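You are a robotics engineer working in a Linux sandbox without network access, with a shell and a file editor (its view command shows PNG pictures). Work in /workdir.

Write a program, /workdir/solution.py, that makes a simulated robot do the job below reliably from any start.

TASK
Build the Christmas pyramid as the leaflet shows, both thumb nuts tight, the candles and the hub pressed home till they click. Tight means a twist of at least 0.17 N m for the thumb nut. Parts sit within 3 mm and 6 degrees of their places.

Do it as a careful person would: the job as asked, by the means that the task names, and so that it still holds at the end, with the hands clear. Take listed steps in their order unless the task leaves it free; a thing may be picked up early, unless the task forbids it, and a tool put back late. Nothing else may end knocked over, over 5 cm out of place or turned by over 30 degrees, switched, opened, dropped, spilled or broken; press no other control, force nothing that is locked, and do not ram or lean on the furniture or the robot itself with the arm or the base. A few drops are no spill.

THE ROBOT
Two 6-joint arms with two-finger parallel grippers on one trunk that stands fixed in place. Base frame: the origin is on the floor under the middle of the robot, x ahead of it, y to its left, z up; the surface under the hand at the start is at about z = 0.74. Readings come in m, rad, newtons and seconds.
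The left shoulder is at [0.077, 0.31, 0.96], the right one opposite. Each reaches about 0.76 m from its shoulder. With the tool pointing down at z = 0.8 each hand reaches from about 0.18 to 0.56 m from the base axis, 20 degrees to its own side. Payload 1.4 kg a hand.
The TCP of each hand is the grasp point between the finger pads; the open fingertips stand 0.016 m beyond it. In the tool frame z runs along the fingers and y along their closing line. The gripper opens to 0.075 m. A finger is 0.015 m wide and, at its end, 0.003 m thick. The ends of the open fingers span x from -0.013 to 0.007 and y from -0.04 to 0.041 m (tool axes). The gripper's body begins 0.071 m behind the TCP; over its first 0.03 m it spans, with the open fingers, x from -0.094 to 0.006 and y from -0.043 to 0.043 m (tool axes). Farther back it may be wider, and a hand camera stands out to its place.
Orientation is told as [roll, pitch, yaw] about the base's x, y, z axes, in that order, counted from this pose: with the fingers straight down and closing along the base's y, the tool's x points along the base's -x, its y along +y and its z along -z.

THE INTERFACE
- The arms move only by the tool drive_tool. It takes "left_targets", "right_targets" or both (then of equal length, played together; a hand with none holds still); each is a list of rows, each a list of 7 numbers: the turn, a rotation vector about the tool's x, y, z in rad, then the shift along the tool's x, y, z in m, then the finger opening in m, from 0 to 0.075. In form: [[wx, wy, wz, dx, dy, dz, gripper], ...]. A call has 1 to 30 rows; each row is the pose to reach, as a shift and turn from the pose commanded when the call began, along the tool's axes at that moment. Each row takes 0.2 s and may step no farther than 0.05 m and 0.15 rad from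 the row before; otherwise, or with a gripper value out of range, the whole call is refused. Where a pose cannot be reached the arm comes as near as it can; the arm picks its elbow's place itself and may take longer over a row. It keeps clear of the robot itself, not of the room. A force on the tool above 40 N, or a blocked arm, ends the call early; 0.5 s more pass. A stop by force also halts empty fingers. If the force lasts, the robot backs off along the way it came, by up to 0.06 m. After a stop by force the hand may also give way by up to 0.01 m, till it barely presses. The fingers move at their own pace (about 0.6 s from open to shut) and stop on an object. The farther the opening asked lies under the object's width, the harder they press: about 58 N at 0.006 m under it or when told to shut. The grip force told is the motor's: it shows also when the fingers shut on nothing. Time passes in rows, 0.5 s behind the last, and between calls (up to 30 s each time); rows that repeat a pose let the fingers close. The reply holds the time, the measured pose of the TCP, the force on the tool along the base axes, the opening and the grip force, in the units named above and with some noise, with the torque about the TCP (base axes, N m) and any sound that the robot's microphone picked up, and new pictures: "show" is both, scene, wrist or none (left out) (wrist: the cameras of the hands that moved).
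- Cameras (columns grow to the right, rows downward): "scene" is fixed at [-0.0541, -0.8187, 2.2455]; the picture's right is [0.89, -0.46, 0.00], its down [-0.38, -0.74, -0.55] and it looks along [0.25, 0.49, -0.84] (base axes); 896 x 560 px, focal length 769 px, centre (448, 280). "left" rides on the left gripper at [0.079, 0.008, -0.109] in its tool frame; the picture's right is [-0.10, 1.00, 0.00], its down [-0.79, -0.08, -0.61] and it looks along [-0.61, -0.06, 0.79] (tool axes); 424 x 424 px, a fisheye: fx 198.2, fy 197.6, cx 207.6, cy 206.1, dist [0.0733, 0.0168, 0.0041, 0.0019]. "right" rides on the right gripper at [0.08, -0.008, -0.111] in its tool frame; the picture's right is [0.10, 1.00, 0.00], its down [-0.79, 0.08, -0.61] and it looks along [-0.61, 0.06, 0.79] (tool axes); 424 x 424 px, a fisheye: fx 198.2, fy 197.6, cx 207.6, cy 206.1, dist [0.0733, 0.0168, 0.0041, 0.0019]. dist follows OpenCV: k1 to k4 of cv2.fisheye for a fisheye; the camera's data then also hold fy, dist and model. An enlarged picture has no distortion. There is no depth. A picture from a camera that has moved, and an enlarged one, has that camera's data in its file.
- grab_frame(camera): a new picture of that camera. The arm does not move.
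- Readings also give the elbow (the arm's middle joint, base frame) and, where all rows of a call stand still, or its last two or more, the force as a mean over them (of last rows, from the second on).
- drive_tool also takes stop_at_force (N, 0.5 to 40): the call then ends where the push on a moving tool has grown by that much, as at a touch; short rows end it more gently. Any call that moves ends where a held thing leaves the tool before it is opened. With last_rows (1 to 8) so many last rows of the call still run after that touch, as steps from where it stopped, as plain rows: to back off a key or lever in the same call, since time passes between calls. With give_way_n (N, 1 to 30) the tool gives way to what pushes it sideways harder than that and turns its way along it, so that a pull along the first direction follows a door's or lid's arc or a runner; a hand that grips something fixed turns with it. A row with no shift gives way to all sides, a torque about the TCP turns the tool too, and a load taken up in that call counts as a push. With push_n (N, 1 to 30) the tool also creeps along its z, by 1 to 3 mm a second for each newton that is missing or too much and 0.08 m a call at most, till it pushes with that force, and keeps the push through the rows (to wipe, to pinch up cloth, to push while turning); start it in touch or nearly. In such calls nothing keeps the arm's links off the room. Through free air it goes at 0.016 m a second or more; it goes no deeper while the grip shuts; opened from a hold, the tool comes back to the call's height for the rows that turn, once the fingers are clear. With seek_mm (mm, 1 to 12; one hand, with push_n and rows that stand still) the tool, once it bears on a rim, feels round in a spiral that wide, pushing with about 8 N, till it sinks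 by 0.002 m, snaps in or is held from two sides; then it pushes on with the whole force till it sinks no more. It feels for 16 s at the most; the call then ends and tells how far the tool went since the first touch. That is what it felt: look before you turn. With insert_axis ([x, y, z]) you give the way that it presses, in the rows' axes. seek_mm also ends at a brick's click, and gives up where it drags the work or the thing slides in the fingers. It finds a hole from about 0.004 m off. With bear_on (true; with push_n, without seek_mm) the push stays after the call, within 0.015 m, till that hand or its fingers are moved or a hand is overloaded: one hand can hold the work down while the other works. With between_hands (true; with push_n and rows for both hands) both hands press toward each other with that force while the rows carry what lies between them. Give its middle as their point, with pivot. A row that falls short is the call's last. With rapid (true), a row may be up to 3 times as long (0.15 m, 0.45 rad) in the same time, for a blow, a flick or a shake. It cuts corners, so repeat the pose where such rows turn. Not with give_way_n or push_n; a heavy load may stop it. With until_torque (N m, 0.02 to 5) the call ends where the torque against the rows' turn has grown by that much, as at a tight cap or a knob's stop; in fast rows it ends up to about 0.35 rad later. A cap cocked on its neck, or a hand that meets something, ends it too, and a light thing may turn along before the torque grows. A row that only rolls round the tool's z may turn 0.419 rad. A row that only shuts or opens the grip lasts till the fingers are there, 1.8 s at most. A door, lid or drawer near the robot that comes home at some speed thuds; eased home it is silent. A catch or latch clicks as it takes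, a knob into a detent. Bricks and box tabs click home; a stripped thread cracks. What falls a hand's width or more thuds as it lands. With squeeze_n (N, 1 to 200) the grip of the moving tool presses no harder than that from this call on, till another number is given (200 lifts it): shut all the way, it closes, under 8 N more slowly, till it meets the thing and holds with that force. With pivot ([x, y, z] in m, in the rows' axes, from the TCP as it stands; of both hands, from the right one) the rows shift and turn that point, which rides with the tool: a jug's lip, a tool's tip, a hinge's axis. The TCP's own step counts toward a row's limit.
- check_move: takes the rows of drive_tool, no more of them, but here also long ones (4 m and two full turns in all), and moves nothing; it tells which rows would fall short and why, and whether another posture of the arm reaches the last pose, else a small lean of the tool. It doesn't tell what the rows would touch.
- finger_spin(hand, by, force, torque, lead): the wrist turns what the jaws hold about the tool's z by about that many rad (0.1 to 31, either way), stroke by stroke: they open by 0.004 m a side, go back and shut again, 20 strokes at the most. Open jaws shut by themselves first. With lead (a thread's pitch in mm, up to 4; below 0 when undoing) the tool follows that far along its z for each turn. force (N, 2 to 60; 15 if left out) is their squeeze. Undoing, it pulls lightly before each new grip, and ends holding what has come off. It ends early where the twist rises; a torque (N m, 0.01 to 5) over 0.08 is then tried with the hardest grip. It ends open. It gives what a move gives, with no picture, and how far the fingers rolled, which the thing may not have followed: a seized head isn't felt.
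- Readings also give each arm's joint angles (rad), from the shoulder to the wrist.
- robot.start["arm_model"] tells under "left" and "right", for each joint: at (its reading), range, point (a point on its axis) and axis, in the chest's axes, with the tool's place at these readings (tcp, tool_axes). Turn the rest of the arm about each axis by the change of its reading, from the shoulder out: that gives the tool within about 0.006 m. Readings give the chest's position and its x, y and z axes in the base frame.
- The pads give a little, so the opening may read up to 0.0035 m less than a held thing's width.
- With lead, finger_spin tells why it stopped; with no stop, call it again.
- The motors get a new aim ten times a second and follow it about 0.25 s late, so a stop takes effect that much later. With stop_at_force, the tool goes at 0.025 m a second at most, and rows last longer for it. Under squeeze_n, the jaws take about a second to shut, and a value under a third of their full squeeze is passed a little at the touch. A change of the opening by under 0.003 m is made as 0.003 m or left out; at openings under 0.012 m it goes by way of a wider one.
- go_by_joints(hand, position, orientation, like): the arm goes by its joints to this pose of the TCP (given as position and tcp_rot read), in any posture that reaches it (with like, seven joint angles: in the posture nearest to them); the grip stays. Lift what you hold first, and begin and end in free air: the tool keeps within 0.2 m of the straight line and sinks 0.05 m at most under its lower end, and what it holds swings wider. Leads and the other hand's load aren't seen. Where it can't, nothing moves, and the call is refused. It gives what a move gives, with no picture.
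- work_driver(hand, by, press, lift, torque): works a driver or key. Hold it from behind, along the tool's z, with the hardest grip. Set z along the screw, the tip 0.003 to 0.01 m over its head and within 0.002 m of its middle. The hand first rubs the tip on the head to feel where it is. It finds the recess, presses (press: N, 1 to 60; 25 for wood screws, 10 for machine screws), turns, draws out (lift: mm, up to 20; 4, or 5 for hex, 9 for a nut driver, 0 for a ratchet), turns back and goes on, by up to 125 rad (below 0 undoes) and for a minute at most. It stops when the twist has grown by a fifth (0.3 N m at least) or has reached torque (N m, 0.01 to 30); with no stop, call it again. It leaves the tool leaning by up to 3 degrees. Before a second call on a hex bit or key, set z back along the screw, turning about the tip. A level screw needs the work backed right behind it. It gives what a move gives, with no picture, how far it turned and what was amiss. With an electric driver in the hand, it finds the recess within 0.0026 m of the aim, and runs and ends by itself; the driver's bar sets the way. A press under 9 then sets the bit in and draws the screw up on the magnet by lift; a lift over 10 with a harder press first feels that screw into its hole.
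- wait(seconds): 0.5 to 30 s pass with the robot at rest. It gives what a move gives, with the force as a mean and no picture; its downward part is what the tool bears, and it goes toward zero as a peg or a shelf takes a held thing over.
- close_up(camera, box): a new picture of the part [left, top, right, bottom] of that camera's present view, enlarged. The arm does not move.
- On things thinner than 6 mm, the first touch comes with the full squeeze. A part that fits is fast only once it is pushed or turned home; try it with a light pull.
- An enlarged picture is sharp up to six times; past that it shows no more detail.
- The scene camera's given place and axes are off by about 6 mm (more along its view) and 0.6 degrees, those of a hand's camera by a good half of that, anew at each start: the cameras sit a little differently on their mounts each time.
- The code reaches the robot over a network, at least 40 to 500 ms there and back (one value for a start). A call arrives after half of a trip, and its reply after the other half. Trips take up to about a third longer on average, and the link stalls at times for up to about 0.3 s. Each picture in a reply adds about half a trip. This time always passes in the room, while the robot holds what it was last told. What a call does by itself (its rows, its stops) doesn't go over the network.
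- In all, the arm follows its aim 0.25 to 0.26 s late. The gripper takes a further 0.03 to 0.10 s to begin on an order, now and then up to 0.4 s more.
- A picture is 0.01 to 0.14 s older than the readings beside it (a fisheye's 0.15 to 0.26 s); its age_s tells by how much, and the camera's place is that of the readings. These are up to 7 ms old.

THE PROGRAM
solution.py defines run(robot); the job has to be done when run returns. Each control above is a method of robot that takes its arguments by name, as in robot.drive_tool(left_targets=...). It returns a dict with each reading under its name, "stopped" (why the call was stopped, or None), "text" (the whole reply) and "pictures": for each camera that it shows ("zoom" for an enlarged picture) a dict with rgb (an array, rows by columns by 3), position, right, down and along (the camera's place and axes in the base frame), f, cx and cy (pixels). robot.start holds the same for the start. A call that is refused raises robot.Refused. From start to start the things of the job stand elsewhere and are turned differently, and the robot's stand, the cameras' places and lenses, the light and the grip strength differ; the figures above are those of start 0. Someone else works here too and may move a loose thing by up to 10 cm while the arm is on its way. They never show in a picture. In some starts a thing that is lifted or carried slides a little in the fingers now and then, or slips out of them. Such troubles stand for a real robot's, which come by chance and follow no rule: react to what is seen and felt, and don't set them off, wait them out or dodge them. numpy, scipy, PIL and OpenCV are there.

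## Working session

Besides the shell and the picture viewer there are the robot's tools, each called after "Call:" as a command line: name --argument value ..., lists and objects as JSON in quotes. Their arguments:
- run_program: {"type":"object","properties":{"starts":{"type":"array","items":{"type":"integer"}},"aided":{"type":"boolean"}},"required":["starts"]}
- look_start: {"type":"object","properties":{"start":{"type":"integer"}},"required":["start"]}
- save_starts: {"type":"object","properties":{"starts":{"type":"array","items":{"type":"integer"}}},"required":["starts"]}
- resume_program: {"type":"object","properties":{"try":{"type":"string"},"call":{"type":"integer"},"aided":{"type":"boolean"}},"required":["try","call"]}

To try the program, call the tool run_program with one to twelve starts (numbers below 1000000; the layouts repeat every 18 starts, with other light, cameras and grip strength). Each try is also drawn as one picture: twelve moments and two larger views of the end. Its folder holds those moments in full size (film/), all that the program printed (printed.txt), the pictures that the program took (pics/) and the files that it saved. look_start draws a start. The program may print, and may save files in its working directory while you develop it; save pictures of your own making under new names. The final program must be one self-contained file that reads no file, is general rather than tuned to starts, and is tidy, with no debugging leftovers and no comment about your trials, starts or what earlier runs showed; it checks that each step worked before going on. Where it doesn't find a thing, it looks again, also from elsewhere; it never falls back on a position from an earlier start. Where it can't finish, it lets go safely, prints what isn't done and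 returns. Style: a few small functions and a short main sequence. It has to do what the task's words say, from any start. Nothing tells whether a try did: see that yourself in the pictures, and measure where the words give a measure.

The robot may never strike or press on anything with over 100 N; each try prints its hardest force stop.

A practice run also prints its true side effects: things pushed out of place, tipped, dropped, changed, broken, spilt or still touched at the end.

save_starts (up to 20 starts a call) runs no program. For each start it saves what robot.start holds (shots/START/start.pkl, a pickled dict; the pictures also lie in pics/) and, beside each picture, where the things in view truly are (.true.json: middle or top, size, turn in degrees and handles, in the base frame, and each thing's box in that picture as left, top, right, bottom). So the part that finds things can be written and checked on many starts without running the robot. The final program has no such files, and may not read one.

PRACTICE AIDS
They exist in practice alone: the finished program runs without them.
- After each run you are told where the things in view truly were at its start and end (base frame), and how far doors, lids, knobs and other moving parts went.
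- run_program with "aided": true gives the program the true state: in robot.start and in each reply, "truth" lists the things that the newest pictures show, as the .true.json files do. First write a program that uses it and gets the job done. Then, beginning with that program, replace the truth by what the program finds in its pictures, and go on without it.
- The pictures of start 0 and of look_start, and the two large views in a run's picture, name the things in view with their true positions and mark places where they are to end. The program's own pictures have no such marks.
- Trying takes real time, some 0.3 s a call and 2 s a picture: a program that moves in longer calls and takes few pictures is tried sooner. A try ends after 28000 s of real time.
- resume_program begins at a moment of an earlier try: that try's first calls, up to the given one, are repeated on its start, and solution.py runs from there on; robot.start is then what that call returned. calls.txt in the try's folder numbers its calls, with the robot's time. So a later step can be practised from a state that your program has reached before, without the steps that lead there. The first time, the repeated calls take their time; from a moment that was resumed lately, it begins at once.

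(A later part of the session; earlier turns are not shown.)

View /workdir/runs/042_start191/film.png

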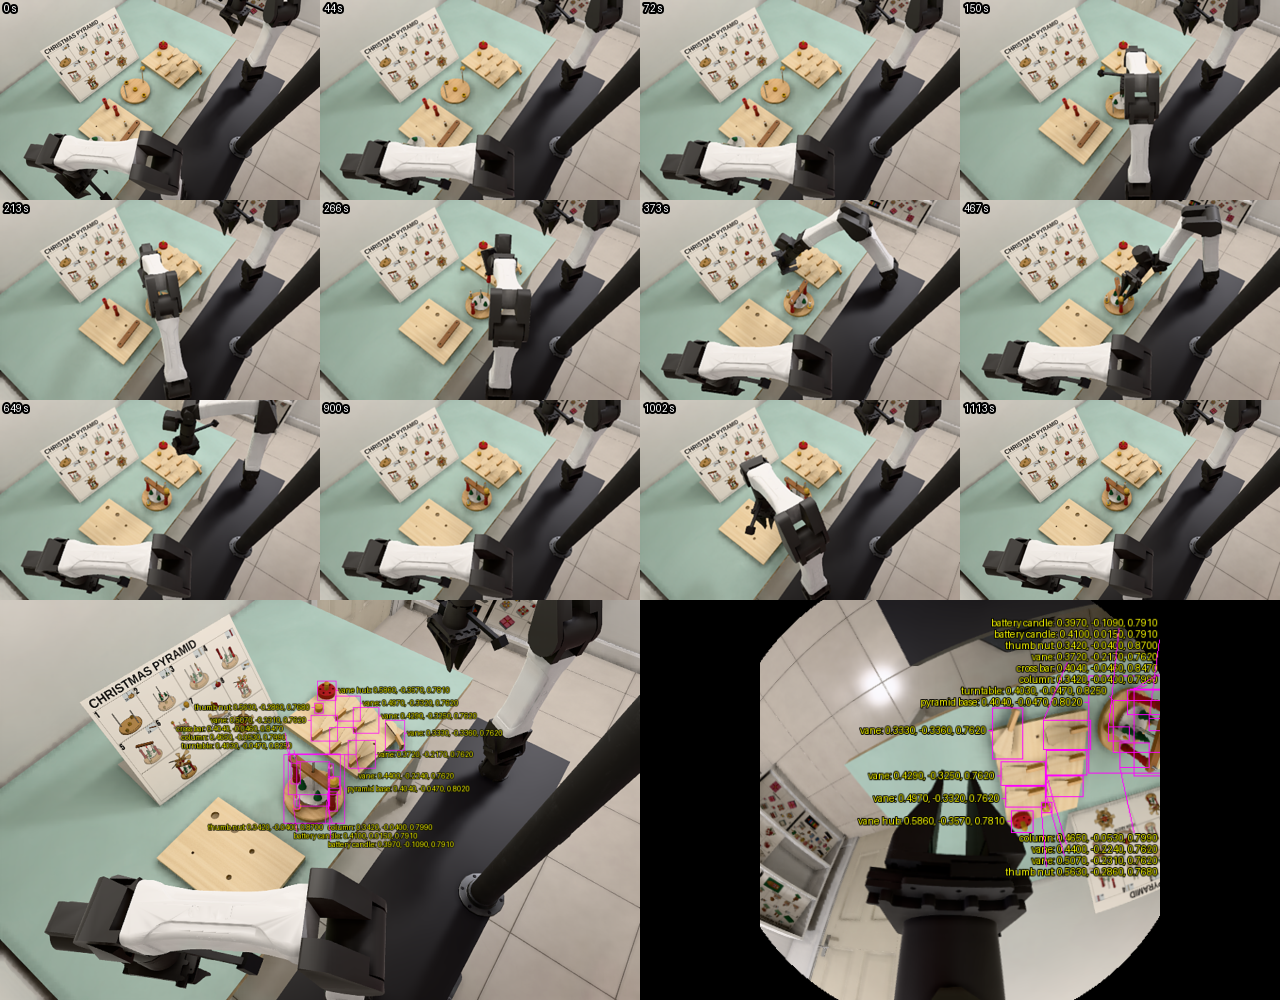

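View /workdir/runs/042_start186/film.png

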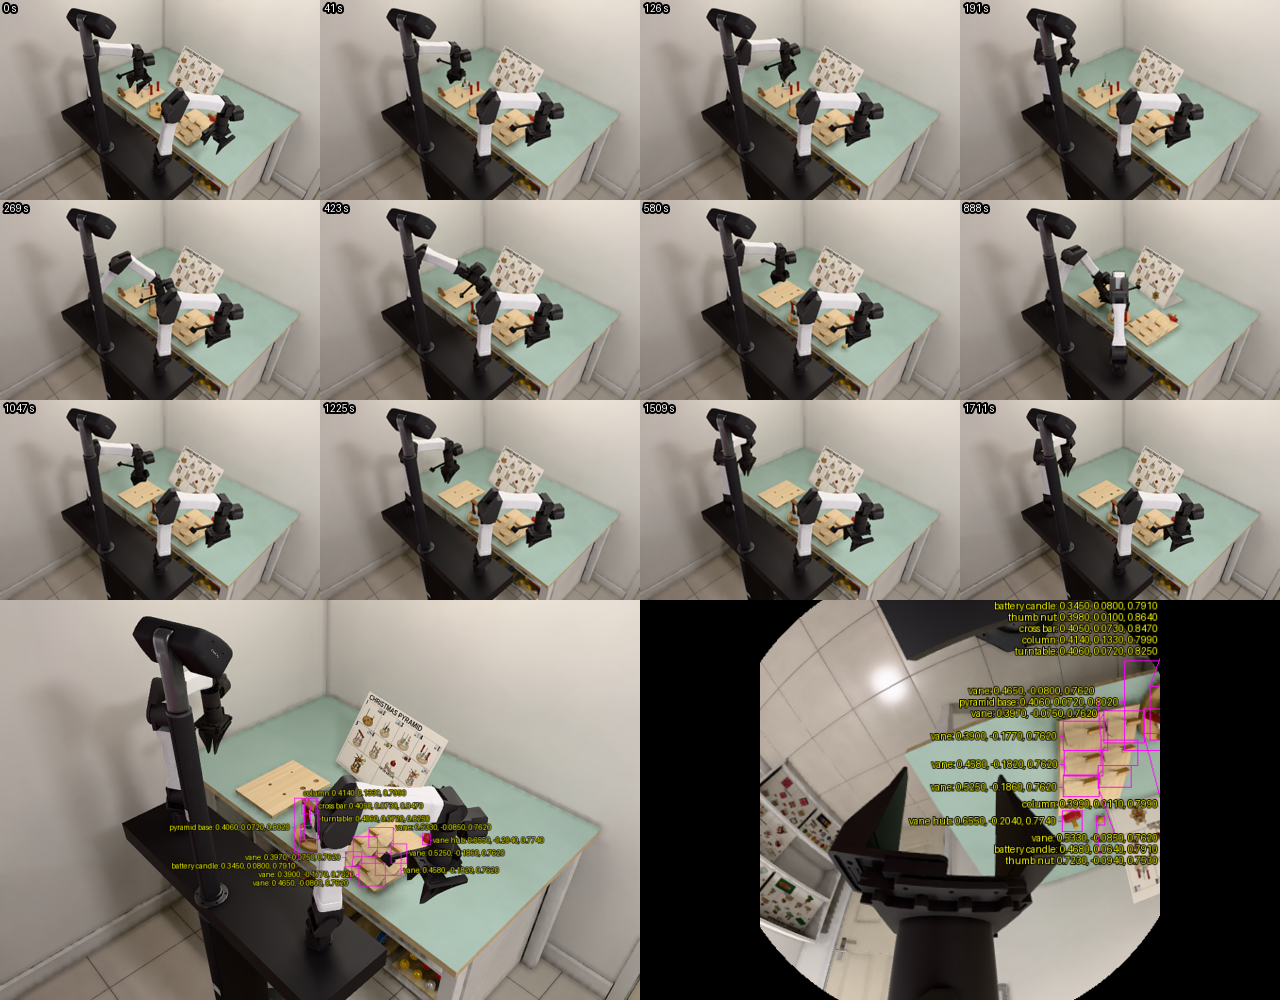

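```bash
cd /workdir; grep -n "^def \|^class \|^# ---" solution.py | awk -F: '{printf "%s:%s; ", $1, $2}' | sed 's/def //g; s/([^;]*;/;/g' | fold -w 200; sed -n 1585,1800p solution.py
```

```text
27:class Trouble; 31:# ---------------------------------------------------------------- poses; 33:first; 37:unit; 42:frame; 50:rotation; 54:rotvec; 58:twist_of; 62:turn; 67:shift; 71:backed; 75:raised
; 79:apply; 83:swing; 90:bearing; 94:adjoint; 102:blend; 106:stride; 111:spread; 116:# ---------------------------------------------------------------- shapes ; 139:circle; 144:rectangle; 148:class Sh
ape; 233:base_shape; 242:turntable_shape; 249:column_shape; 255:candle_shape; 259:bar_shape; 268:nut_shape; 273:hub_shape; 281:vane_shape; 289:board_shape; 293:leaflet_shape; 298:finger_shape; 306:pal
m_shape; 312:lens_shape; 323:# ---------------------------------------------------------------- the filter; 325:class Belief; 360:class Body; 409:class Part; 454:# ------------------------------------
---------------------------- pictures; 456:tone_of; 461:table_tone; 469:likeness; 474:class View; 525:cast; 536:class Outline; 587:best_step; 606:class Fit; 649:# -------------------------------------
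--------------------------- the arms; 664:tool_pose; 668:class Linkage; 738:slack_after; 747:class Arm; 972:# ---------------------------------------------------------------- the world; 982:class Worl
d; 1046:class Room; 1085:get_clear; 1095:detours; 1106:travel; 1126:park; 1132:# ---------------------------------------------------------------- finding things; 1142:find_fingers; 1154:render; 1163:w
idened; 1167:station; 1177:survey; 1190:table_rim; 1199:class Clue; 1225:frames; 1231:sharpness; 1237:telling_points; 1241:class Search; 1310:confirm; 1325:assume; 1334:levelled; 1340:best_match; 1356
:accept; 1364:find; 1387:find_spin; 1397:recheck; 1413:take_stock; 1431:# ---------------------------------------------------------------- grasps; 1457:class Grasp; 1470:grasps; 1487:rough_grasps; 149
3:easiest; 1505:pick_cost; 1512:put_cost; 1524:hand_sweep; 1530:relays; 1541:rated_grasps; 1548:plan_pick; 1568:meeting_pose; 1583:# ---------------------------------------------------------------- pi
cking and putting; 1590:class Step; 1621:sees; 1629:look; 1635:inspect; 1657:settle_in_pads; 1669:reach_round; 1681:pinches; 1687:close_on; 1693:take; 1699:lift; 1706:pick; 1714:let_go; 1724:as_held; 
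1728:pecks; 1750:goes_down; 1765:press_home; 1776:leave; 1788:put; 1802:clear_spot; 1817:bring_base; 1834:# ---------------------------------------------------------------- handing over, turning the r
otor; 1836:hand_over; 1855:swing_rotor; 1877:turn_rotor; 1889:plan_vane; 1900:# ---------------------------------------------------------------- the nuts; 1909:spin_poses; 1918:steady_frame; 1936:grip
_nut; 1949:tighten; 1971:screw_on; 1986:# ---------------------------------------------------------------- the job; 1988:leaflet_steps; 2003:add_part; 2018:advance; 2035:free_spots; 2047:set_down; 206
3:find_in_hand; 2079:clear_hands; 2098:review; 2109:run; # How far (mm) beside the mark a part is aimed at each try: along the fingers' faces, and across them.
STRAYS = [(0, 0), (0, 0), (1.5, 0), (-1.5, 0), (3, 0), (-3, 0), (0, 1.5), (0, -1.5),
          *product((0.8, -0.8, 2.3, -2.3), (0.8, -0.8))]


class Step:
    """A step of the leaflet: the seats of one kind of part on its host, and how deep their holes are (mm)."""

    def __init__(self, world, kind, host, seats, depth, spindle=None):
        self.parts, self.kind, self.host, self.seats = world.all(kind), kind, host, seats
        self.depth, self.spindle, self.tries, self.skip = depth * MM, spindle, 0, 0
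        self.rise = self.depth + (0.044 if spindle else 0.016)
        self.poses = np.array([seat @ symmetry for seat in seats for symmetry in SYMMETRIES[kind]])

    @property
    def done(self):
        return all(part.fitted and (part.fast or self.kind != 'nut') for part in self.parts)

    def goals(self):
        """Every pose on the host that the next part may take."""
        taken = [part.local[:3, 3] for part in self.parts if part.fitted]
        return np.array([pose for pose in self.poses if all(norm(pose[:3, 3] - place) > 9 * MM for place in taken)])

    def judge(self, part):
        """Notes whether a part sits in a seat. Where a click is due, that alone tells."""
        local = inv(self.host.pose) @ part.pose
        goal = min(self.poses, key=lambda pose: stride(pose, local, 0.01, 0.2))
        x, y, z = (local - goal)[:3, 3] / MM
        sits = np.hypot(x, y) < 8 and -9 < z < 5 and norm(rotvec(inv(goal) @ local)) < 0.22
        part.fitted = part.fast or (sits and self.kind not in CLICKING)
        part.attach(self.host if part.fitted else None)
        if part.fitted:
            doubt = spread((1.2, 1.2, 2 if self.kind in ('vane', 'bar') else 90), (0.5, 0.5, 0.5 + part.turned))
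            part.tie(self.host.pose @ goal, doubt, self.host)


def sees(world, arm, part):
    """Takes an enlarged picture of a part and of the work near it; tells what was found in it."""
    near = norm((part.middle - world.base.middle)[:2]) < 0.12
    parts = [other for other in world.parts if near and other.fitted and other is not part] + [part]
    points = np.vstack([other.cloud[::7] for other in parts])
    return world.see(arm.shoot(points[norm(points - part.middle, axis=1) < part.shape.radius + 0.06]), parts)


def look(world, arm, part):
    found = sees(world, arm, part)
    if part not in found and not (part.fitted and found):
        raise Trouble(f'the {part.kind} is not seen where it should be')


def inspect(world, part):
    """Looks at a nut or a vane closely from two sides, since from afar it looks much the same either way up."""
    arm, views = world.nearer_arm(part), []
    park(world, arm.twin)
    heading, room = bearing(part.middle - arm.linkage.shoulder), Room(world, arm)
    for eye, side in zip(world.eyes, (-1, 1)):
        poses = [backed(tool_pose(part.middle, 0, pitch, heading) @ turn(Z * side * spin), distance)
                 for pitch, spin, distance in product(radians(range(-60, 16, 15)), (1.0, 1.4), (0.06, 0.08))]
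        k = easiest(room, poses, 0.075, 0.015, 0)[1]
        if k is not None:
            travel(world, arm, poses[k], 0.075, rest=2)
            views += station(arm, eye, [arm.box_round(np.vstack(part.cloud[::20, None] + 0.012 * BALL))])
    if part.kind == 'vane':
        guesses = [part.pose, part.pose @ turn(pi * X, 0.01 * Z)]
    else:
        guesses = [turn(swing(part.pose[:3, 2], way), part.middle) @ part.pose for way in BALL]
    if views:
        accept(world, views, part, *best_match(world, views, part, guesses))
    if not part.known:
        raise Trouble(f'the {part.kind} is not where it was')


def settle_in_pads(part, grasp):
    """Where a part comes to lie in the tool's frame when the pads close on it."""
    pinch = apply(part.local @ grasp.pose, (0.016 - grasp.depth) * Z)
    if part.kind in ('vane', 'bar'):
        straighten = swing((part.local @ grasp.pose)[:3, 1], Y)
    else:
        axis = part.local[:3, 2]
        straighten = swing(axis, axis * (1, 0, 1)) if abs(axis[1]) < 0.4 else 0 * axis
    part.local = shift(-pinch[1] * Y) @ turn(straighten, pinch) @ part.local
    part.loosen(spread((1, 1, 1.5), (0.5, 0.3, 0.5)), part.parent.pose @ shift(pinch))


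def reach_round(world, arm, part, grasp):
    """Brings the open fingers round a part, by sight."""
    travel(world, arm, backed(part.pose @ grasp.pose, grasp.clear), grasp.wide)
    arm.grasp = grasp
    for distance in (0.014, 0):
        look(world, arm, part)
        goal = backed(part.pose @ grasp.pose, distance)
        arm.slide(goal, pace=7 * MM)
        if norm((arm.pose - goal)[:3, 3]) > 0.015:
            raise Trouble(f'the {arm.name} hand does not get to the {part.kind}')


def pinches(arm, force=40):
    """Shuts the fingers and tells whether they hold something of the right width."""
    arm.grip(0, squeeze_n=force)
    return max(arm.grasp.width - 4.5 * MM, MM) < arm.width < arm.grasp.width + 2.5 * MM


def close_on(world, arm, part, grasp):
    reach_round(world, arm, part, grasp)
    if not pinches(arm):
        raise Trouble(f'the {part.kind} is not in the fingers')


def take(arm, part):
    part.attach(arm.hand)
    settle_in_pads(part, arm.grasp)
    arm.held = part


def lift(arm, step):
    """Raises the held part till it is clear of the hole or the pin that it may be on."""
    offsets = (step.host.pose @ step.seats - arm.held.pose)[:, :3, 3]
    heights = offsets[norm(offsets[:, :2], axis=1) < 0.012, 2] + step.rise
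    arm.slide(raised(arm.pose, max([0.03, *heights])), pace=7 * MM)


def pick(world, arm, part, grasp, step):
    park(world, arm.twin)
    close_on(world, arm, part, grasp)
    take(arm, part)
    lift(arm, step)
    look(world, arm, part)


def let_go(arm, parent=None):
    """Opens the fingers and backs the hand away."""
    if arm.held:
        arm.held.attach(parent)
    arm.held = None
    arm.grip(max(arm.grasp.ajar, arm.opening))
    arm.slide(backed(arm.pose, arm.grasp.clear), pace=8 * MM)
    arm.grasp = None


def as_held(arm):
    return arm.grasp.at(inv(arm.held.local))


def pecks(world, arm, step, goal, body, point):
    """Lowers the held part lightly on a hole, aiming anew by sight; pauses whenever the part seems to have gone in."""
    def over(height):
        place = apply(body.pose, point) + stray + height * MM * Z
        return frame((step.host.pose @ goal)[:3, :3], place) @ inv(part.local)

    def sunk():
        return (apply(body.pose, point)[2] - part.pose[2, 3]) / MM

    part, across = arm.held, unit(arm.pose[:3, 1] * (1, 1, 0))
    for stray in STRAYS @ np.array([np.cross(across, Z), across]) * MM:
        arm.slide(over(5), pace=5 * MM, free=False)
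        look(world, arm, part)
        arm.slide(over(2.5), over(-8), pace=2.6 * MM, free=False)
        if 1 < sunk() < 5:
            arm.bear(3)
            look(world, arm, part)
        if sunk() > 4:
            yield
    raise Trouble(f'the {part.kind} does not go in')


def goes_down(world, arm, step, goal):
    """Lowers the held part to its seat by stages; tells whether it has followed or is stuck near the mouth."""
    def height():
        return (part.pose - step.host.pose @ goal)[2, 3]

    part = arm.held
    for stage in (0.088, 0.012, -0.002):
        if height() > max(stage + 3 * MM, MM):
            arm.slide(raised(step.host.pose @ goal @ inv(part.local), stage), pace=6 * MM, free=False)
            look(world, arm, part)
            if height() > max(stage + 6.5 * MM, step.depth - 0.02) and part.kind not in CLICKING:
                return False
    return True


def press_home(world, arm):
    part = arm.held
    for force in PRESSES:
        if not part.fast:
            arm.bear(force)
            arm.bear(0)
            look(world, arm, part)
    if not part.fast:
        raise Trouble(f'the {part.kind} does not click')


def leave(world, arm, step):
    """Lets go of a part in its seat and looks whether it sits there."""
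    part = arm.held
    part.fitted, part.turned = True, 0
    let_go(arm, step.host)
    part.loosen(spread(1, (0.5, 0.5, 1)))
    seen = part in sees(world, arm, part)
    step.judge(part)
    if not (part.fast or (seen and part.fitted)):
        raise Trouble(f'the {part.kind} is not seen in its seat')


def put(world, arm, step, goal):
    part = arm.held
    travel(world, arm, raised(step.host.pose @ goal @ inv(part.local), step.rise))
    look(world, arm, part)
    if step.spindle:
        next(pecks(world, arm, step, goal, step.spindle, 0.139 * Z))
    for _ in pecks(world, arm, step, goal, step.host, goal[:3, 3] + step.depth * Z):
        if goes_down(world, arm, step, goal):
            break
    if part.kind in CLICKING:
        press_home(world, arm)
    leave(world, arm, step)
```

```bash
cd /workdir; sed -n 1800,1995p solution.py
```

```text
def clear_spot(world):
    """A free place on the table where each hand can get straight over the rod on its side."""
    base = world.base
    spots = np.array(list(product(np.arange(0.33, 0.56, 0.004), np.arange(-0.12, 0.12, 0.004))))
    spots = spots[world.inside(spots) > 0.09]
    others = [part for part in world.known() if part is not base]
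    ways = np.linspace(spots, base.middle[:2], 6)[:-2]
    room = cKDTree(np.vstack([part.cloud[:, :2] for part in others])).query(ways)[0].min(0)
    elbow_room = cKDTree([part.middle[:2] for part in others]).query(spots)[0]
    reach = norm(np.abs(spots) - (0.06, -0.238), axis=1)
    cost = (np.maximum(reach, 0.4) + 0.1 * norm(spots - (0.36, -0.02), axis=1)
            + 0.3 * np.maximum(0.18 - elbow_room, 0) + 9 * np.maximum(0.088 - room, 0))
    return shift((*spots[cost.argmin()], TABLE))


def bring_base(world, step):
    """Slides the base by a candle cup to where both hands can work on it."""
    base = world.base
    spot = world.spot.local = world.spot.local if base.load else clear_spot(world)
    for _ in range(3 * (step.tries < 5)):
        if stride(base.pose, spot, 0.012, 0.12) > 1 + 2 * bool(base.load):
            arm, grasp = plan_pick(world, base, step)
            park(world, arm.twin)
            close_on(world, arm, base, grasp)
            way = np.array([blend(base.pose, spot, share) for share in (0, 0.25, 0.5, 0.75, 1)])
            arm.slide(*raised(way @ inv(base.pose) @ arm.pose, MM), pace=8 * MM, free=False)
            base.put(spot, spread((0.05, 0.05, 8), (6, 6, 0.1)))
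            let_go(arm)
            look(world, arm, base)
    base.fitted = True


# ---------------------------------------------------------------- handing over, turning the rotor

def hand_over(world, giver, step):
    """Passes the held part to the other hand, in a grasp that suits its seat better."""
    part, taker = giver.held, giver.twin
    for _, grasp in islice(relays(giver, as_held(giver), rated_grasps(world, taker, part, step)), 12):
        pose = meeting_pose(world, giver, grasp)
        if pose is not None:
            break
    else:
        raise Trouble(f'the {part.kind} cannot be handed over')
    travel(world, giver, pose)
    look(world, giver, part)
    close_on(world, taker, part, grasp)
    take(taker, part)
    giver.held = None
    let_go(giver)
    look(world, taker, part)
    park(world, giver)


def swing_rotor(world, arm, step, angle):
    """Turns the rotor with the fingers forked loosely round one of its vanes."""
    def turns():
        return np.array([turn(Z * angle * share, step.host.middle) for share in np.linspace(0, 1, 7)])

    turntable, room = step.host.parent, Room(world, arm, [])
    options = [(pick_cost(room, vane, grasp)[0] + grasp.cost + arm.awkwardness(turns() @ vane.pose @ grasp.pose).max(),
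                vane, grasp) for vane in step.parts if vane.fitted for grasp in grasps('vane') if grasp.cost < 0.55]
    cost, vane, grasp = min(options, key=first, default=(np.inf, None, None))
    if cost == np.inf:
        return False
    park(world, arm.twin)
    reach_round(world, arm, vane, grasp)
    arm.grip(grasp.width + 3.5 * MM)
    arm.slide(*turns()[1:] @ arm.pose, pace=6 * MM)
    turntable.local = turntable.local @ turn(Z * angle)
    turntable.loosen(spread((0, 0, 6), 0))
    let_go(arm)
    look(world, arm, vane)
    return True


def turn_rotor(world, arm, step, point, tolerance):
    """Turns the rotor till a free socket faces a point."""
    for _ in range(8):
        facing = point - step.host.middle
        angle = min([bearing(facing @ (step.host.pose @ goal)[:3, :3]) for goal in step.goals()], key=abs)
        if abs(angle) < tolerance:
            return
        angle = np.sign(angle) * min(abs(angle) - tolerance / 3, radians(60))
        if not any(swing_rotor(world, hand, step, angle * share) for share in (1, 0.5) for hand in (arm, arm.twin)):
            return


def plan_vane(world, vane, step):
    """Plans a vane's pick with a free socket facing the arm or, if blades are then in the way, facing the vane."""
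    arm = world.nearer_arm(vane)
    turn_rotor(world, arm, step, arm.linkage.shoulder, radians(33))
    inspect(world, vane)
    with suppress(Trouble):
        return plan_pick(world, vane, step)
    turn_rotor(world, arm, step, vane.middle, radians(14))
    return plan_pick(world, vane, step)


# ---------------------------------------------------------------- the nuts

# The collar rubs on the bar before the nut is home, so the twist asked for lies well over the task's 0.17 N m.
TWIST = 0.42
SPIN_STEP = 0.065
FREE_RUN = 6.3 * 2 * pi
NUT_FREE = 0.039


def spin_poses(arm, nut):
    """Tool poses straight over a nut, in the order of the longest stroke that the arm can make there."""
    yaws = bearing(nut.middle - arm.linkage.shoulder) + np.arange(2.2, -2.2, -SPIN_STEP)
    poses = np.array([tool_pose(apply(nut.pose, 0.0245 * Z), yaw=yaw) for yaw in yaws])
    gaps = np.flatnonzero(np.r_[True, arm.awkwardness(poses) == np.inf, True])
    longest = np.diff(gaps).argmax()
    return poses[gaps[longest]:gaps[longest + 1] - 1]


def steady_frame(world, arm, nut):
    """Forks the fingers round the end of the cross bar that is far from a nut, so that the pyramid cannot swing."""
    bar = world.all('bar')[0]
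    end = turn(-Z * np.sign(nut.local[1, 3]) * pi / 2)
    room = Room(world, arm, spin_poses(arm.twin, nut)[::6])
    for depth in (0.04, 0.048, 0.055, 0.062):
        forks = [inv(bar.local) @ end @ tool_pose((depth, 0, 0.107), 0, *angles) @ shift(-0.005 * Z)
                 for lean in radians(range(45, 85, 5)) for angles in ((lean, 0), (-lean, pi))]
        k = easiest(room, bar.pose @ forks, 0.048, 0.055, 0)[1]
        if k is not None:
            break
    else:
        raise Trouble('the pyramid cannot be steadied')
    park(world, arm.twin)
    reach_round(world, arm, bar, Grasp('bar', forks[k], 0.034, 0, 0))
    arm.grip(0.028)


def grip_nut(world, arm, nut, home):
    """Grips a nut with the wrist wound back; tells the joints for the stroke that is to follow."""
    nut.loosen(spread(0.1, (0.1, 0.1, 1)))
    world.base.unsettle(0.5)
    look(world, arm, nut)
    poses = spin_poses(arm, nut)
    arm.slide(poses[0], pace=6 * MM, free=False)
    if not pinches(arm, 60):
        raise Trouble('the nut is not in the fingers')
    poses[:, :3, 3] += np.linspace(0 * Z, np.clip(home - nut.middle, -3 * MM, 3 * MM) * (1, 1, 0), len(poses)) - MM * Z
    return arm.solve(poses[1:])


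def tighten(world, arm, nut):
    """Turns a nut, in short steps towards the end, till the twist stays well beyond that of its free run."""
    readings, twist, home = [0.08], 0, nut.middle
    for _ in range(24):
        stroke = rest = grip_nut(world, arm, nut, home)
        while len(rest):
            steps, rest = np.split(rest, [1 if twist > 0.2 or nut.turned > FREE_RUN else 12])
            arm.follow(steps[::-2][::-1], free=False)
            nut.turned += SPIN_STEP * len(steps)
            readings.append(arm.torque)
            friction = min(np.median(readings), 0.11)
            if arm.torque - friction > TWIST:
                arm.rest()
            twist = arm.torque - friction
            if twist > (TWIST if nut.turned > FREE_RUN else 1.5 * TWIST):
                nut.fast = True
                return
        arm.grip(NUT_FREE)
        arm.follow(stroke[::2][::-1])
    raise Trouble('the nut does not get tight')


def screw_on(world, nut):
    arm, grasp = world.nearer_arm(nut), grasps('nut')[0]
    steady_frame(world, arm.twin, nut)
    travel(world, arm, raised(spin_poses(arm, nut)[0], 0.025), NUT_FREE)
    arm.grasp = grasp
    look(world, arm, nut)
    arm.slide(raised(spin_poses(arm, nut)[0], 0.008), pace=6 * MM)
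    tighten(world, arm, nut)
    arm.grip(0)
    let_go(arm.twin)
    let_go(arm)
    world.base.unsettle()
    look(world, arm, nut)


# ---------------------------------------------------------------- the job

def leaflet_steps(world):
    def at(*place):
        return shift(np.array(place) * MM)

    base, turntable, hub = world.base, world.all('turntable')[0], world.all('hub')[0]
    return [Step(world, 'base', world.spot, [at(0, 0, 0)], 0),
            Step(world, 'turntable', base, [at(0, 0, 18)], 10),
            Step(world, 'candle', base, [at(x, 0, 18.5) for x in (62, -62)], 10.2),
```

```bash
cd /workdir; sed -n 649,1131p solution.py
```

```text
# ---------------------------------------------------------------- the arms

DOWN = np.diag([-1.0, 1, -1])
JOINT_PLACES = np.array([[0.06, 0, 0], [0.08, 0, 0], [0.08, 0, 0.264], [0.325, 0, 0.324], [0.325, 0, 0.25],
                         [0.325, 0, 0.2147]])
JOINT_ZERO = np.array([0, 0, pi / 2, pi / 2, pi / 2, 0])
JOINT_LOW = np.array([-1.5, -1.0, 0.45, -1.536, 0.035, -2.059])
JOINT_HIGH = np.array([1.5, 2.06, 3.05, 1.536, 3.107, 2.059])
STIFFNESS = np.array([80.0, 80, 80, 10, 10, 10])
DRAW_IN = np.array([0, -0.49, 1, -0.51, 0, 0])   # bends the elbow, keeping the tool's bearing and pitch
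LIFT = np.array([0, -0.25, -0.6, 0.5, 0, 0])
MOST_LEAD = 0.118
BALL = unit([corner for corner in product((-1, 0, 1), repeat=3) if any(corner)])


def tool_pose(position, roll=0, pitch=0, yaw=0):
    return frame(Rotation.from_euler('xyz', (roll, pitch, yaw)).as_matrix() @ DOWN, position)


class Linkage(Body):
    """An arm's joints. Its estimates: each joint's offset, sag under weight and play, and the shoulder's shift."""

    def __init__(self, belief, side, chest):
        guess = np.r_[np.zeros(6), 0, 2, 1.5, 10, 10, 0, 2, 0, 0, 0, 1.5, 1.2, 0, 0, 0] * 1e-3
        doubt = np.r_[15, 15, 15, 35, 35, 35, 0, 1, 1, 6, 8, 0, 1, 0.6, 0.6, 1, 1.5, 1.5, 2, 2, 2] * 1e-3
        super().__init__(belief, guess, doubt)
        self.side, self.shoulder = side, chest + 0.3 * side * Y
        self.axes = np.array([-side * Z, Y, Y, Y, side * X, side * Z])
        self.cached = None, None

    def stepped(self, local, change):
        return local + change

    def chain(self, joints):
        """The tool's pose, and a point on each joint's axis with its direction."""
        pose, places, axes = shift(self.shoulder), [], []
        for place, axis, angle in zip(JOINT_PLACES, self.axes, joints - JOINT_ZERO):
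            places.append(apply(pose, place))
            axes.append(pose[:3, :3] @ axis)
            pose = pose @ turn(axis * angle, place)
        return pose @ frame(DOWN, (0.281, 0, 0.0837)), np.array(places), np.array(axes)

    def solve(self, poses):
        """The joints for poses of the tool; where one is too far, the elbow comes out straight."""
        x, y, z = ((poses @ (-0.044, 0, -0.1663, 1))[..., :3] - self.shoulder - JOINT_PLACES[0]).T
        heading, (ahead, left, top) = np.arctan2(y, x), (poses[..., :3, :3] @ DOWN).T.swapaxes(0, 1)
        ahead, left = cos(heading) * ahead + sin(heading) * left, cos(heading) * left - sin(heading) * ahead
        pitch, roll, spin = np.arctan2(ahead[2], top[2]), -np.arcsin(left[2].clip(-1, 1)), np.arctan2(*left[:2])
        out, up = np.hypot(x, y) - 0.02 + 0.074 * sin(pitch), z + 0.074 * cos(pitch)
        upper, fore = 0.264, np.hypot(0.245, 0.06)
        bend = np.arccos(np.clip((out ** 2 + up ** 2 - upper ** 2 - fore ** 2) / (2 * upper * fore), -1, 1))
        lean = np.arctan2(out, up) - np.arctan2(fore * sin(bend), upper + fore * cos(bend))
        elbow = bend + np.arctan2(0.06, 0.245)
        return np.array([-self.side * heading, lean, elbow, pitch + pi - lean - elbow,
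                         pi / 2 + self.side * roll, self.side * spin]).T

    def bends(self, joints, play):
        """How much each estimate turns each joint."""
        tool, places, axes = self.chain(joints)
        middles = [*((places[1:3] + places[2:4]) / 2), places[3], places[4], apply(tool, (-0.044, 0, -0.1))]
        weights = -9.81 * np.outer([1.0, 0.9, 0.4, 0.45, 0.8], Z)
        load = [np.cross(middles[max(j - 1, 0):] - places[j], weights[max(j - 1, 0):]).sum(0) @ axes[j]
                for j in range(6)]
        return np.hstack([np.eye(6), np.diag(load), -np.diag(play)])

    def read(self, joints, reading, play):
        self.joints, self.reading, self.play = joints, reading, play
        self.bending, self.cached = self.bends(joints, play), (None, None)
        self.remainder = inv(self.chain(joints)[0]) @ reading

    def bent(self):
        if self.cached[0] is not self.local:
            self.cached = self.local, self.chain(self.joints + self.bending @ self.local[:18])
        return self.cached[1]

    @property
    def pose(self):
        return shift(self.local[18:]) @ self.bent()[0] @ self.remainder

    def twist(self):
        _, places, axes = self.bent()
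        twist = np.zeros((6, len(self.belief.cov)))
        twist[:, self.slot] = np.c_[np.c_[axes, np.cross(places, axes)].T @ self.bending, np.eye(6)[:, 3:]]
        return twist

    def reading_for(self, true, play=np.zeros(6)):
        return true - self.bends(true, play) @ self.local[:18]


def slack_after(state, steps, gap):
    """Which side of its gap each joint lies on after each step."""
    states = []
    for step in steps:
        state = np.clip(state + step / gap, -1, 1)
        states.append(state)
    return np.array(states)


class Arm:
    def __init__(self, robot, belief, name):
        self.robot, self.name, self.side = robot, name, 1 if name == 'left' else -1
        self.linkage = Linkage(belief, self.side, np.array(robot.start['chest position']))
        self.hand = Body(belief, np.eye(4), spread(0.2, 0.8), self.linkage)
        self.linkage.read(*self.posture(robot.start), np.zeros(6))
        self.held = self.grasp = self.twin = None
        self.mishaps = []
        self.note(robot.start)
        self.aim, self.sure, self.opening = self.linkage.reading, False, min(self.width, 0.075)
        self.lag, self.droop = np.array([4.4, 12, 9, 9, 10, 7]) * 1e-3, np.array([0, -2, 0, 0, 0, 0]) * 1e-3
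        picture = robot.start['pictures'][name]
        axes = Rotation.from_matrix(np.c_[picture['right'], picture['down'], picture['along']]).as_matrix()
        self.camera = Body(belief, inv(self.aim) @ frame(axes, picture['position']), spread(0.4, 3), self.hand)
        self.lens, self.white = View(picture), 0
        self.fingers = [Part(belief, 'finger', finger_shape(side).done()) for side in (-1, 1)]
        self.palm, self.casing = palm_shape(self.side).done(), lens_shape(self.side).done()
        self.place_fingers()

    @property
    def pose(self):
        return self.hand.pose

    @property
    def joints(self):
        return self.solve(self.pose)

    @property
    def motors(self):
        return self.linkage.solve(self.linkage.reading)

    def solve(self, pose):
        return self.linkage.solve(shift(-self.linkage.local[18:]) @ pose @ inv(self.hand.local))

    def pose_at(self, joints):
        return shift(self.linkage.local[18:]) @ self.linkage.chain(joints)[0] @ self.hand.local

    def motors_at(self, poses):
        return self.solve(poses) - self.linkage.bending @ self.linkage.local[:18]

    def awkwardness(self, poses):
        """A cost for poses of the tool, which grows near the joints' limits and as the elbow gets straight."""
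        motors = self.motors_at(poses)
        leeway = np.minimum(motors - JOINT_LOW, JOINT_HIGH - motors).min(-1)
        cost = (3 * np.maximum(0.23 - leeway, 0) + 1.2 * np.maximum(1.45 - motors[..., 2], 0)
                + 0.1 * np.abs(motors[..., 5]) + 0.2 * np.abs(motors[..., 4] - pi / 2))
        return np.where(leeway > 0.03, cost, np.inf)

    def misgiving(self, poses):
        """A cost for poses of the tool like those in which something has gone wrong."""
        scale = np.array([0.3, 0.3, 0.3, 0.06])
        return sum(np.exp(-np.square((poses - mishap) / scale).sum((1, 2))) for mishap in self.mishaps)

    def trunk_gap(self, motors, opening):
        """How much nearer the hand may be told to come to the robot's own trunk and shoulders."""
        x, y, z = np.abs(apply(self.linkage.chain(motors)[0], self.skin(opening))).T
        trunk = norm(np.maximum([x - 0.15, y - 0.44, z - 0.845], 0), axis=0) - 0.035
        shoulders = norm([x - 0.06, y - 0.3, np.maximum(z - 0.98, 0)], axis=0) - 0.1
        return min(trunk.min(), shoulders.min())

    def posture(self, reply):
        joints = np.delete(reply[self.name + '_joint angles'], 2)
        told = tool_pose(reply[self.name + '_position'], *reply[self.name + '_tcp_rot'])
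        return joints, frame(blend(told, self.linkage.chain(joints)[0], 0.5)[:3, :3], told[:3, 3])

    def note(self, reply):
        self.width = reply[self.name + '_gripper_width']
        self.torque = reply[self.name + '_wrist_torque'][2]
        if self.held and self.held.kind in CLICKING:
            self.held.fast |= 'snap' in reply['text'] or 'click' in reply['text']

    def place_fingers(self):
        for side, finger in zip((-1, 1), self.fingers):
            finger.put(shift(side * self.width / 2 * Y), spread(0.05, (0.1, 0.3, 0.1)), self.hand)

    def moved(self, reply, path=()):
        """Takes in the readings after a move along a path of joint angles."""
        joints, reading = self.posture(reply)
        steps = np.diff([self.motors, *path, self.linkage.solve(reading)], axis=0)
        self.linkage.read(joints, reading, slack_after(self.linkage.play, steps, 0.003)[-1])
        kept = np.exp(-norm(steps.sum(0)) / 0.5)
        self.hand.local = blend(np.eye(4), self.hand.local, kept)
        self.hand.fade(kept)
        self.hand.loosen(np.hypot(np.sqrt(1 - kept ** 2) * spread(0.2, 0.8), spread(0.06, 0.15)))
        self.note(reply)
        self.place_fingers()

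    def drive(self, aims, path=(), **options):
        """Tells the arm some joint angles, one for each row. It goes on if a hand that carries nothing lost touch."""
        poses, aims = [self.aim], np.array([self.linkage.solve(self.aim), *aims])
        aims = np.clip(aims + np.maximum(JOINT_LOW[2] - aims[:, 2:3], 0) * DRAW_IN, JOINT_LOW, JOINT_HIGH)
        for last, joints in zip(aims, aims[1:]):
            count = int(1.05 * stride(poses[-1], self.linkage.chain(joints)[0], 0.05, 0.15)) + 1
            poses += [self.linkage.chain(between)[0] for between in np.linspace(last, joints, count + 1)[1:]]
        for start in range(1, len(poses), 30):
            rows = [[*map(float, twist_of(inv(self.aim) @ pose)), float(self.opening)] for pose in poses[start:][:30]]
            reply = self.robot.drive_tool(**{self.name + '_targets': rows}, **options)
            self.aim = poses[start:][:30][-1]
            self.note(reply)
            if reply['stopped'] or 'out of reach' in reply['text']:
                self.interrupted(reply)
                self.twin.interrupted(reply)
                idle = [arm for arm in (self, self.twin) if not arm.held]
                if any(f'{arm.name} hand): the held thing' in reply['text'] for arm in idle):
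                    return self.drive(aims[norm(aims - self.motors, axis=1).argmin():], **options)
                raise Trouble(f'the {self.name} hand was stopped: {reply["stopped"] or "out of reach"}')
        self.moved(reply, path)
        return reply

    def interrupted(self, reply):
        self.moved(reply)
        self.hand.loosen(spread(0.3, 1))
        self.aim, self.sure = self.linkage.reading, False

    def pin_aim(self):
        """Rows count from the pose last told, so after a stop that pose is told anew."""
        angles = Rotation.from_matrix(self.aim[:3, :3] @ DOWN).as_euler('xyz')
        with suppress(self.robot.Refused):
            reply = self.robot.go_by_joints(hand=self.name, position=self.aim[:3, 3].tolist(),
                                            orientation=angles.tolist())
            self.moved(reply)
            self.sure = not reply['stopped']

    @property
    def lead(self):
        return self.linkage.solve(self.aim) - self.motors

    def follow(self, path, rest=0, free=True, **options):
        """Drives along true joint angles, leading each motor by the lag of its friction, which it learns."""
        steps = np.diff([self.joints, *path], axis=0)
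        plays = slack_after(self.linkage.play, steps, 0.003)
        motors = np.array([self.linkage.reading_for(*state) for state in zip(path, plays)])
        sides = slack_after(np.clip((self.lead - self.droop) / self.lag, -1, 1), steps, 0.0015)
        aims = motors + self.droop + sides * self.lag
        reply = self.drive([*aims, *aims[-1:].repeat(rest, 0)], motors[:-2], **options)
        miss = self.lead - self.droop - sides[-1] * self.lag
        if free and self.sure:
            telling = (np.abs(slack_after(np.zeros(6), steps, 0.012)[-1]) == 1) * np.clip(miss, -0.008, 0.008)
            self.lag = np.maximum(self.lag + 0.1 * telling * sides[-1], 0.002)
            self.droop = self.droop + 0.1 * telling
        return reply

    def lead_for(self, force, pose, at):
        """How far the soft joints must be led for a point in the tool's axes to push straight down."""
        _, places, axes = self.linkage.chain(self.solve(pose))
        lead = np.cross(axes, apply(pose, at) - places) @ (-force * Z) / STIFFNESS
        return self.droop + lead + np.clip(lead, -self.lag, self.lag)

    def can_bear(self, force, pose, at):
        """The arm counts as blocked where it is told a pose too far from the one that it is in."""
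        lead = self.lead_for(force, pose, at)
        return (norm((self.pose_at(self.solve(pose) + lead) - pose)[:3, 3]) < MOST_LEAD
                and self.trunk_gap(self.motors_at(pose) + lead, 0) > 5 * MM)

    def bear(self, force):
        """Pushes the held part straight down."""
        start = self.linkage.solve(self.aim)
        end = self.motors + self.lead_for(force, self.pose, self.held.local[:3, 3])
        self.drive([*np.linspace(start, end, int(np.abs(end - start).max() / 0.035) + 3)[1:], end])

    def slide(self, *poses, pace=10 * MM, **options):
        """Moves the tool along straight lines."""
        path = []
        for a, b in zip([self.pose, *poses], poses):
            count = int(stride(a, b, pace, 0.07)) + 2
            path += [self.solve(blend(a, b, share)) for share in np.linspace(0, 1, count + 1)[1:]]
        return self.follow(path, **options)

    def sweep(self, corners, **options):
        """Moves by the joints through some postures, starting and ending gently."""
        corners = np.array([self.joints, *corners])
        fine = np.vstack([np.linspace(a, b, 12, endpoint=False) for a, b in zip(corners, corners[1:])] + [corners[-1]])
        poses = [self.pose_at(joints) for joints in fine]
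        rows = np.cumsum([0] + [stride(a, b, 0.03, 0.1) + 1e-6 for a, b in zip(poses, poses[1:])])
        speeds = np.r_[0.4, np.ones(int(rows[-1])), 0.6, 0.25]
        marks = np.cumsum(speeds) / speeds.sum() * rows[-1]
        return self.follow(np.transpose([np.interp(marks, rows, joint) for joint in fine.T]), **options)

    def grip(self, opening, **options):
        """Eases the arm where it is, and moves the fingers till they are there or hold something."""
        self.opening = np.clip(opening, 0, 0.075)
        for _ in range(3):
            reply = self.drive([self.motors + self.droop], **options)
            if abs(self.width - self.opening) < min(opening, 3 * MM) or reply[self.name + '_gripper_force'] > 10:
                break

    def rest(self):
        self.note(self.robot.wait(seconds=0.5))
        self.place_fingers()

    def solids(self):
        return [(self.palm, self.pose)] + [finger.solid for finger in self.fingers]

    def balls(self, joints):
        """Middles of balls that hold the links from the elbow to the wrist."""
        _, places, axes = self.linkage.chain(joints)
        return np.vstack([np.linspace(places[2], places[3], 7),
                          np.linspace(places[4], places[4] + 0.06 * self.side * axes[4], 3)])

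    def skin(self, opening):
        """Points over the hand in the tool's axes."""
        fingers = [finger.shape.cloud + side * opening / 2 * Y for side, finger in zip((-1, 1), self.fingers)]
        return np.vstack([*fingers, self.palm.cloud, self.casing.cloud])

    def box_round(self, points):
        """The square of the camera's picture that holds some points."""
        pixels = self.lens.project(apply(inv(self.camera.pose), points))
        side = int(np.clip(np.ptp(pixels, axis=0).max() + 16, 72, 280))
        corner = np.clip((pixels.min(0) + pixels.max(0) - side) / 2, 2, self.lens.size - side - 2).astype(int)
        return [*corner.tolist(), *(corner + side).tolist()]

    def picture(self, box=None):
        if box is None:
            return self.robot.grab_frame(camera=self.name)['pictures'][self.name]
        return self.robot.close_up(camera=self.name, box=box)['pictures']['zoom']

    def shoot(self, points=None):
        """A new view of the camera, enlarged round some points if they are given."""
        return View(self.picture(None if points is None else self.box_round(points)), self.camera, self.white)

    def obstacle(self, pose):
        balls = self.balls(self.solve(pose))[:, None] + 0.055 * BALL
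        return np.vstack([apply(pose, self.skin(self.width)), balls.reshape(-1, 3)])


# ---------------------------------------------------------------- the world

GOOD_FIT = 0.55

# Where the left hand looks from, the right one opposite: x, y, z, and roll, pitch, yaw in degrees.
SURVEY = np.array([[0.30, 0.27, 0.99, 0, 0, 0], [0.38, 0.22, 0.98, 0, -5, 65], [0.44, 0.26, 0.99, 0, -12, 0],
                   [0.50, 0.26, 0.98, 10, -12, -75], [0.39, 0.08, 0.98, 0, -12, -20], [0.33, 0.25, 0.98, 0, 0, -70]])
TILES = None, [78, 56, 208, 186], [208, 56, 338, 186]


class World:
    def __init__(self, robot):
        self.robot, self.belief = robot, Belief()
        self.arms = self.left, self.right = [Arm(robot, self.belief, name) for name in ('left', 'right')]
        self.left.twin, self.right.twin = self.right, self.left
        self.parts = [Part(self.belief, kind) for kind, count in KIT.items() for _ in range(count)]
        self.base, self.rim = self.all('base')[0], None
        self.spot, *self.eyes = [Body(self.belief, np.eye(4), np.zeros(6)) for _ in range(1 + 2 * len(SURVEY))]

    def all(self, kind):
        return [part for part in self.parts if part.kind == kind]

    def missing(self, kind):
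        return [part for part in self.all(kind) if not part.known]

    def known(self):
        return [part for part in self.parts if part.known]

    def solids(self, view):
        """All that may hide things in a view; in an older view the hand has been masked out instead."""
        hands = self.left.solids() + self.right.solids() if view.camera.parent else []
        return [part.solid for part in self.known()] + hands

    def nearer_arm(self, part):
        return self.left if part.middle[1] > self.base.middle[1] else self.right

    def inside(self, points):
        """How far points lie inside the table's edge."""
        return -(points[..., :2] @ self.rim[:, :2].T + self.rim[:, 2]).max(-1)

    def floor(self, points):
        """The height of the table or the board under each point."""
        over = [(np.abs(apply(inv(board.pose), points)[:, :2]) < (0.14, 0.105)).all(1) for board in self.all('board')]
        return np.where(np.any(over, axis=0), BOARD_TOP, TABLE)

    def sunk(self, kind, pose):
        """How deep each point of a loose part would lie in the table or a board, but for those that go in holes."""
        cloud = SHAPES[kind].cloud
        points = apply(pose, cloud[cloud[:, 2] > -0.5 * MM] if kind == 'vane' else cloud)
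        return (self.floor(points) - points[:, 2]) * (kind in ('bar', 'nut', 'hub', 'vane') or abs(pose[2, 2]) < 0.9)

    def track(self, view, part):
        """Fits a part as if it had stayed and, where that is poor, as if it had moved; keeps a good fit."""
        fit, cov = Fit(self, part, view), self.belief.cov.copy()
        for scale, good in ((1, 0.8), (3, GOOD_FIT)):
            if part.kind != 'finger' and fit.share < good and fit.expected > 20:
                kept, self.belief.cov = self.belief.cov, cov.copy()
                part.unsettle(scale)
                loose = Fit(self, part, view)
                if (loose.share > max(fit.share + 0.05 + 4 / fit.expected, GOOD_FIT + 0.03 * scale)
                        and loose.count > 0.6 * fit.expected):
                    fit = loose
                else:
                    self.belief.cov = kept
        if fit.share > GOOD_FIT:
            fit.keep()
        return fit.share > GOOD_FIT - 0.1 * (part in (self.left.held, self.right.held))

    def see(self, view, parts):
        """Fits parts to a view, one after the other; tells which of them were found there."""
        found = [part for part in parts if self.track(view, part)]
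        return found


class Room:
    """What one arm must keep clear of, as things stand now."""

    def __init__(self, world, arm, other_poses=None, but=None):
        self.arm, self.floor, self.skins, other = arm, world.floor, {}, arm.twin
        clouds = [part.cloud for part in world.known() if part not in (arm.held, but)]
        clouds += [other.obstacle(pose) for pose in ([other.pose] if other_poses is None else other_poses)]
        self.tree = cKDTree(np.vstack(clouds), balanced_tree=False)
        self.load = apply(arm.held.local, arm.held.shape.cloud[::3]) if arm.held else None

    def distances(self, points):
        nearest = self.tree.query(points, distance_upper_bound=0.025)[0]
        return np.min([nearest, points[:, 2] - self.floor(points) + MM, points[:, 0] - 0.11], axis=0).clip(None, 0.025)

    def gap(self, pose, opening, loaded=False, care=1):
        """The arm's least distance from things beyond a margin, which grows away from the fingertips."""
        if opening not in self.skins:
            skin = self.arm.skin(opening)
            self.skins[opening] = skin, np.clip(0.07 * norm(skin * (1, 0, 1) - 0.016 * Z, axis=1) + 2 * MM, 0, 0.011)
        skin, margin = self.skins[opening]
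        gaps = [self.distances(apply(pose, skin)) - care * margin,
                self.arm.trunk_gap(self.arm.motors_at(pose), opening) - care * 0.011,
                self.tree.query(self.arm.balls(self.arm.solve(pose)), distance_upper_bound=0.08)[0] - 0.05]
        if loaded and self.load is not None:
            gaps.append(self.distances(apply(pose, self.load)) - 3 * MM)
        return min(gap.min() for gap in gaps)

    def passable(self, corners, opening, end_gaps):
        """Whether a way by the joints is free; more room is asked for away from its ends."""
        corners = np.array(corners)
        way = np.vstack([np.linspace(a, b, int(np.abs(b - a) @ (25, 25, 20, 14, 12, 7)) + 3)[1:]
                         for a, b in zip(corners, corners[1:])])[:-1]
        for joints in way[RANDOM.permutation(len(way))]:
            wanted = min(0.012, *(gap - MM + 0.02 * norm(joints - end) for gap, end in zip(end_gaps, corners[[0, -1]])))
            if self.gap(self.arm.pose_at(joints), opening, True) < wanted:
                return False
        return True


def get_clear(room, arm):
    """Takes a hand that is all but touching something a little way to where it has most room."""
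    def ease(pose):
        gaps = [room.gap(blend(arm.pose, pose, share), arm.width, True) for share in (0.25, 0.6, 1)]
        return sum(gaps) - 2 * MM * min(arm.awkwardness(pose), 5)

    if room.gap(arm.pose, arm.width, True) < 0:
        arm.slide(max([shift(0.02 * way) @ arm.pose for way in BALL], key=ease), pace=6 * MM, free=False)


def detours(arm, pose):
    """Postures to pass on the way to a pose: none, then ever higher ones, then ones that back off from the ends."""
    yield np.zeros((0, 6))
    for height in range(1, 7):
        yield arm.solve(np.array([arm.pose, pose])) + 0.12 * height * LIFT
    for size in np.linspace(0.3, 1.3, 150):
        ends = [backed(end, size * RANDOM.uniform(0, 0.1)) for end in (arm.pose, pose)]
        away, near = [arm.solve(shift(size * RANDOM.normal(0.05 * Z, 0.035)) @ end) for end in ends]
        yield [away, *([away, near] + RANDOM.uniform(0, 0.7) * LIFT + RANDOM.normal(0, 0.12 * size, (2, 6))), near]


def travel(world, arm, pose, opening=None, rest=1):
    """Takes the hand to a pose by a free way, with its fingers going to an opening."""
    room, opening = Room(world, arm), arm.opening if opening is None else opening
    if opening < arm.opening - 0.02:
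        arm.grip(opening)
    get_clear(room, arm)
    if not arm.sure:
        arm.pin_aim()
    widest = max(arm.width, opening)
    end_gaps = [min(room.gap(at, widest, True), 4 * MM) for at in (arm.pose, pose)]
    if end_gaps[1] < -0.01:
        raise Trouble(f'the {arm.name} hand has no room where it is to go')
    for vias in detours(arm, pose):
        corners = [*np.clip(vias, JOINT_LOW + 0.08, JOINT_HIGH - 0.08), arm.solve(pose)]
        if room.passable([arm.joints, *corners], widest, end_gaps):
            arm.opening = opening
            return arm.sweep(corners, rest=rest)
    raise Trouble(f'the {arm.name} hand has no free way')


def park(world, arm):
    pose = tool_pose((0.26, 0.42 * arm.side, 0.99), yaw=0.5 * arm.side)
    if norm(arm.pose[:3, 3] - pose[:3, 3]) > 0.03:
        travel(world, arm, pose)
```

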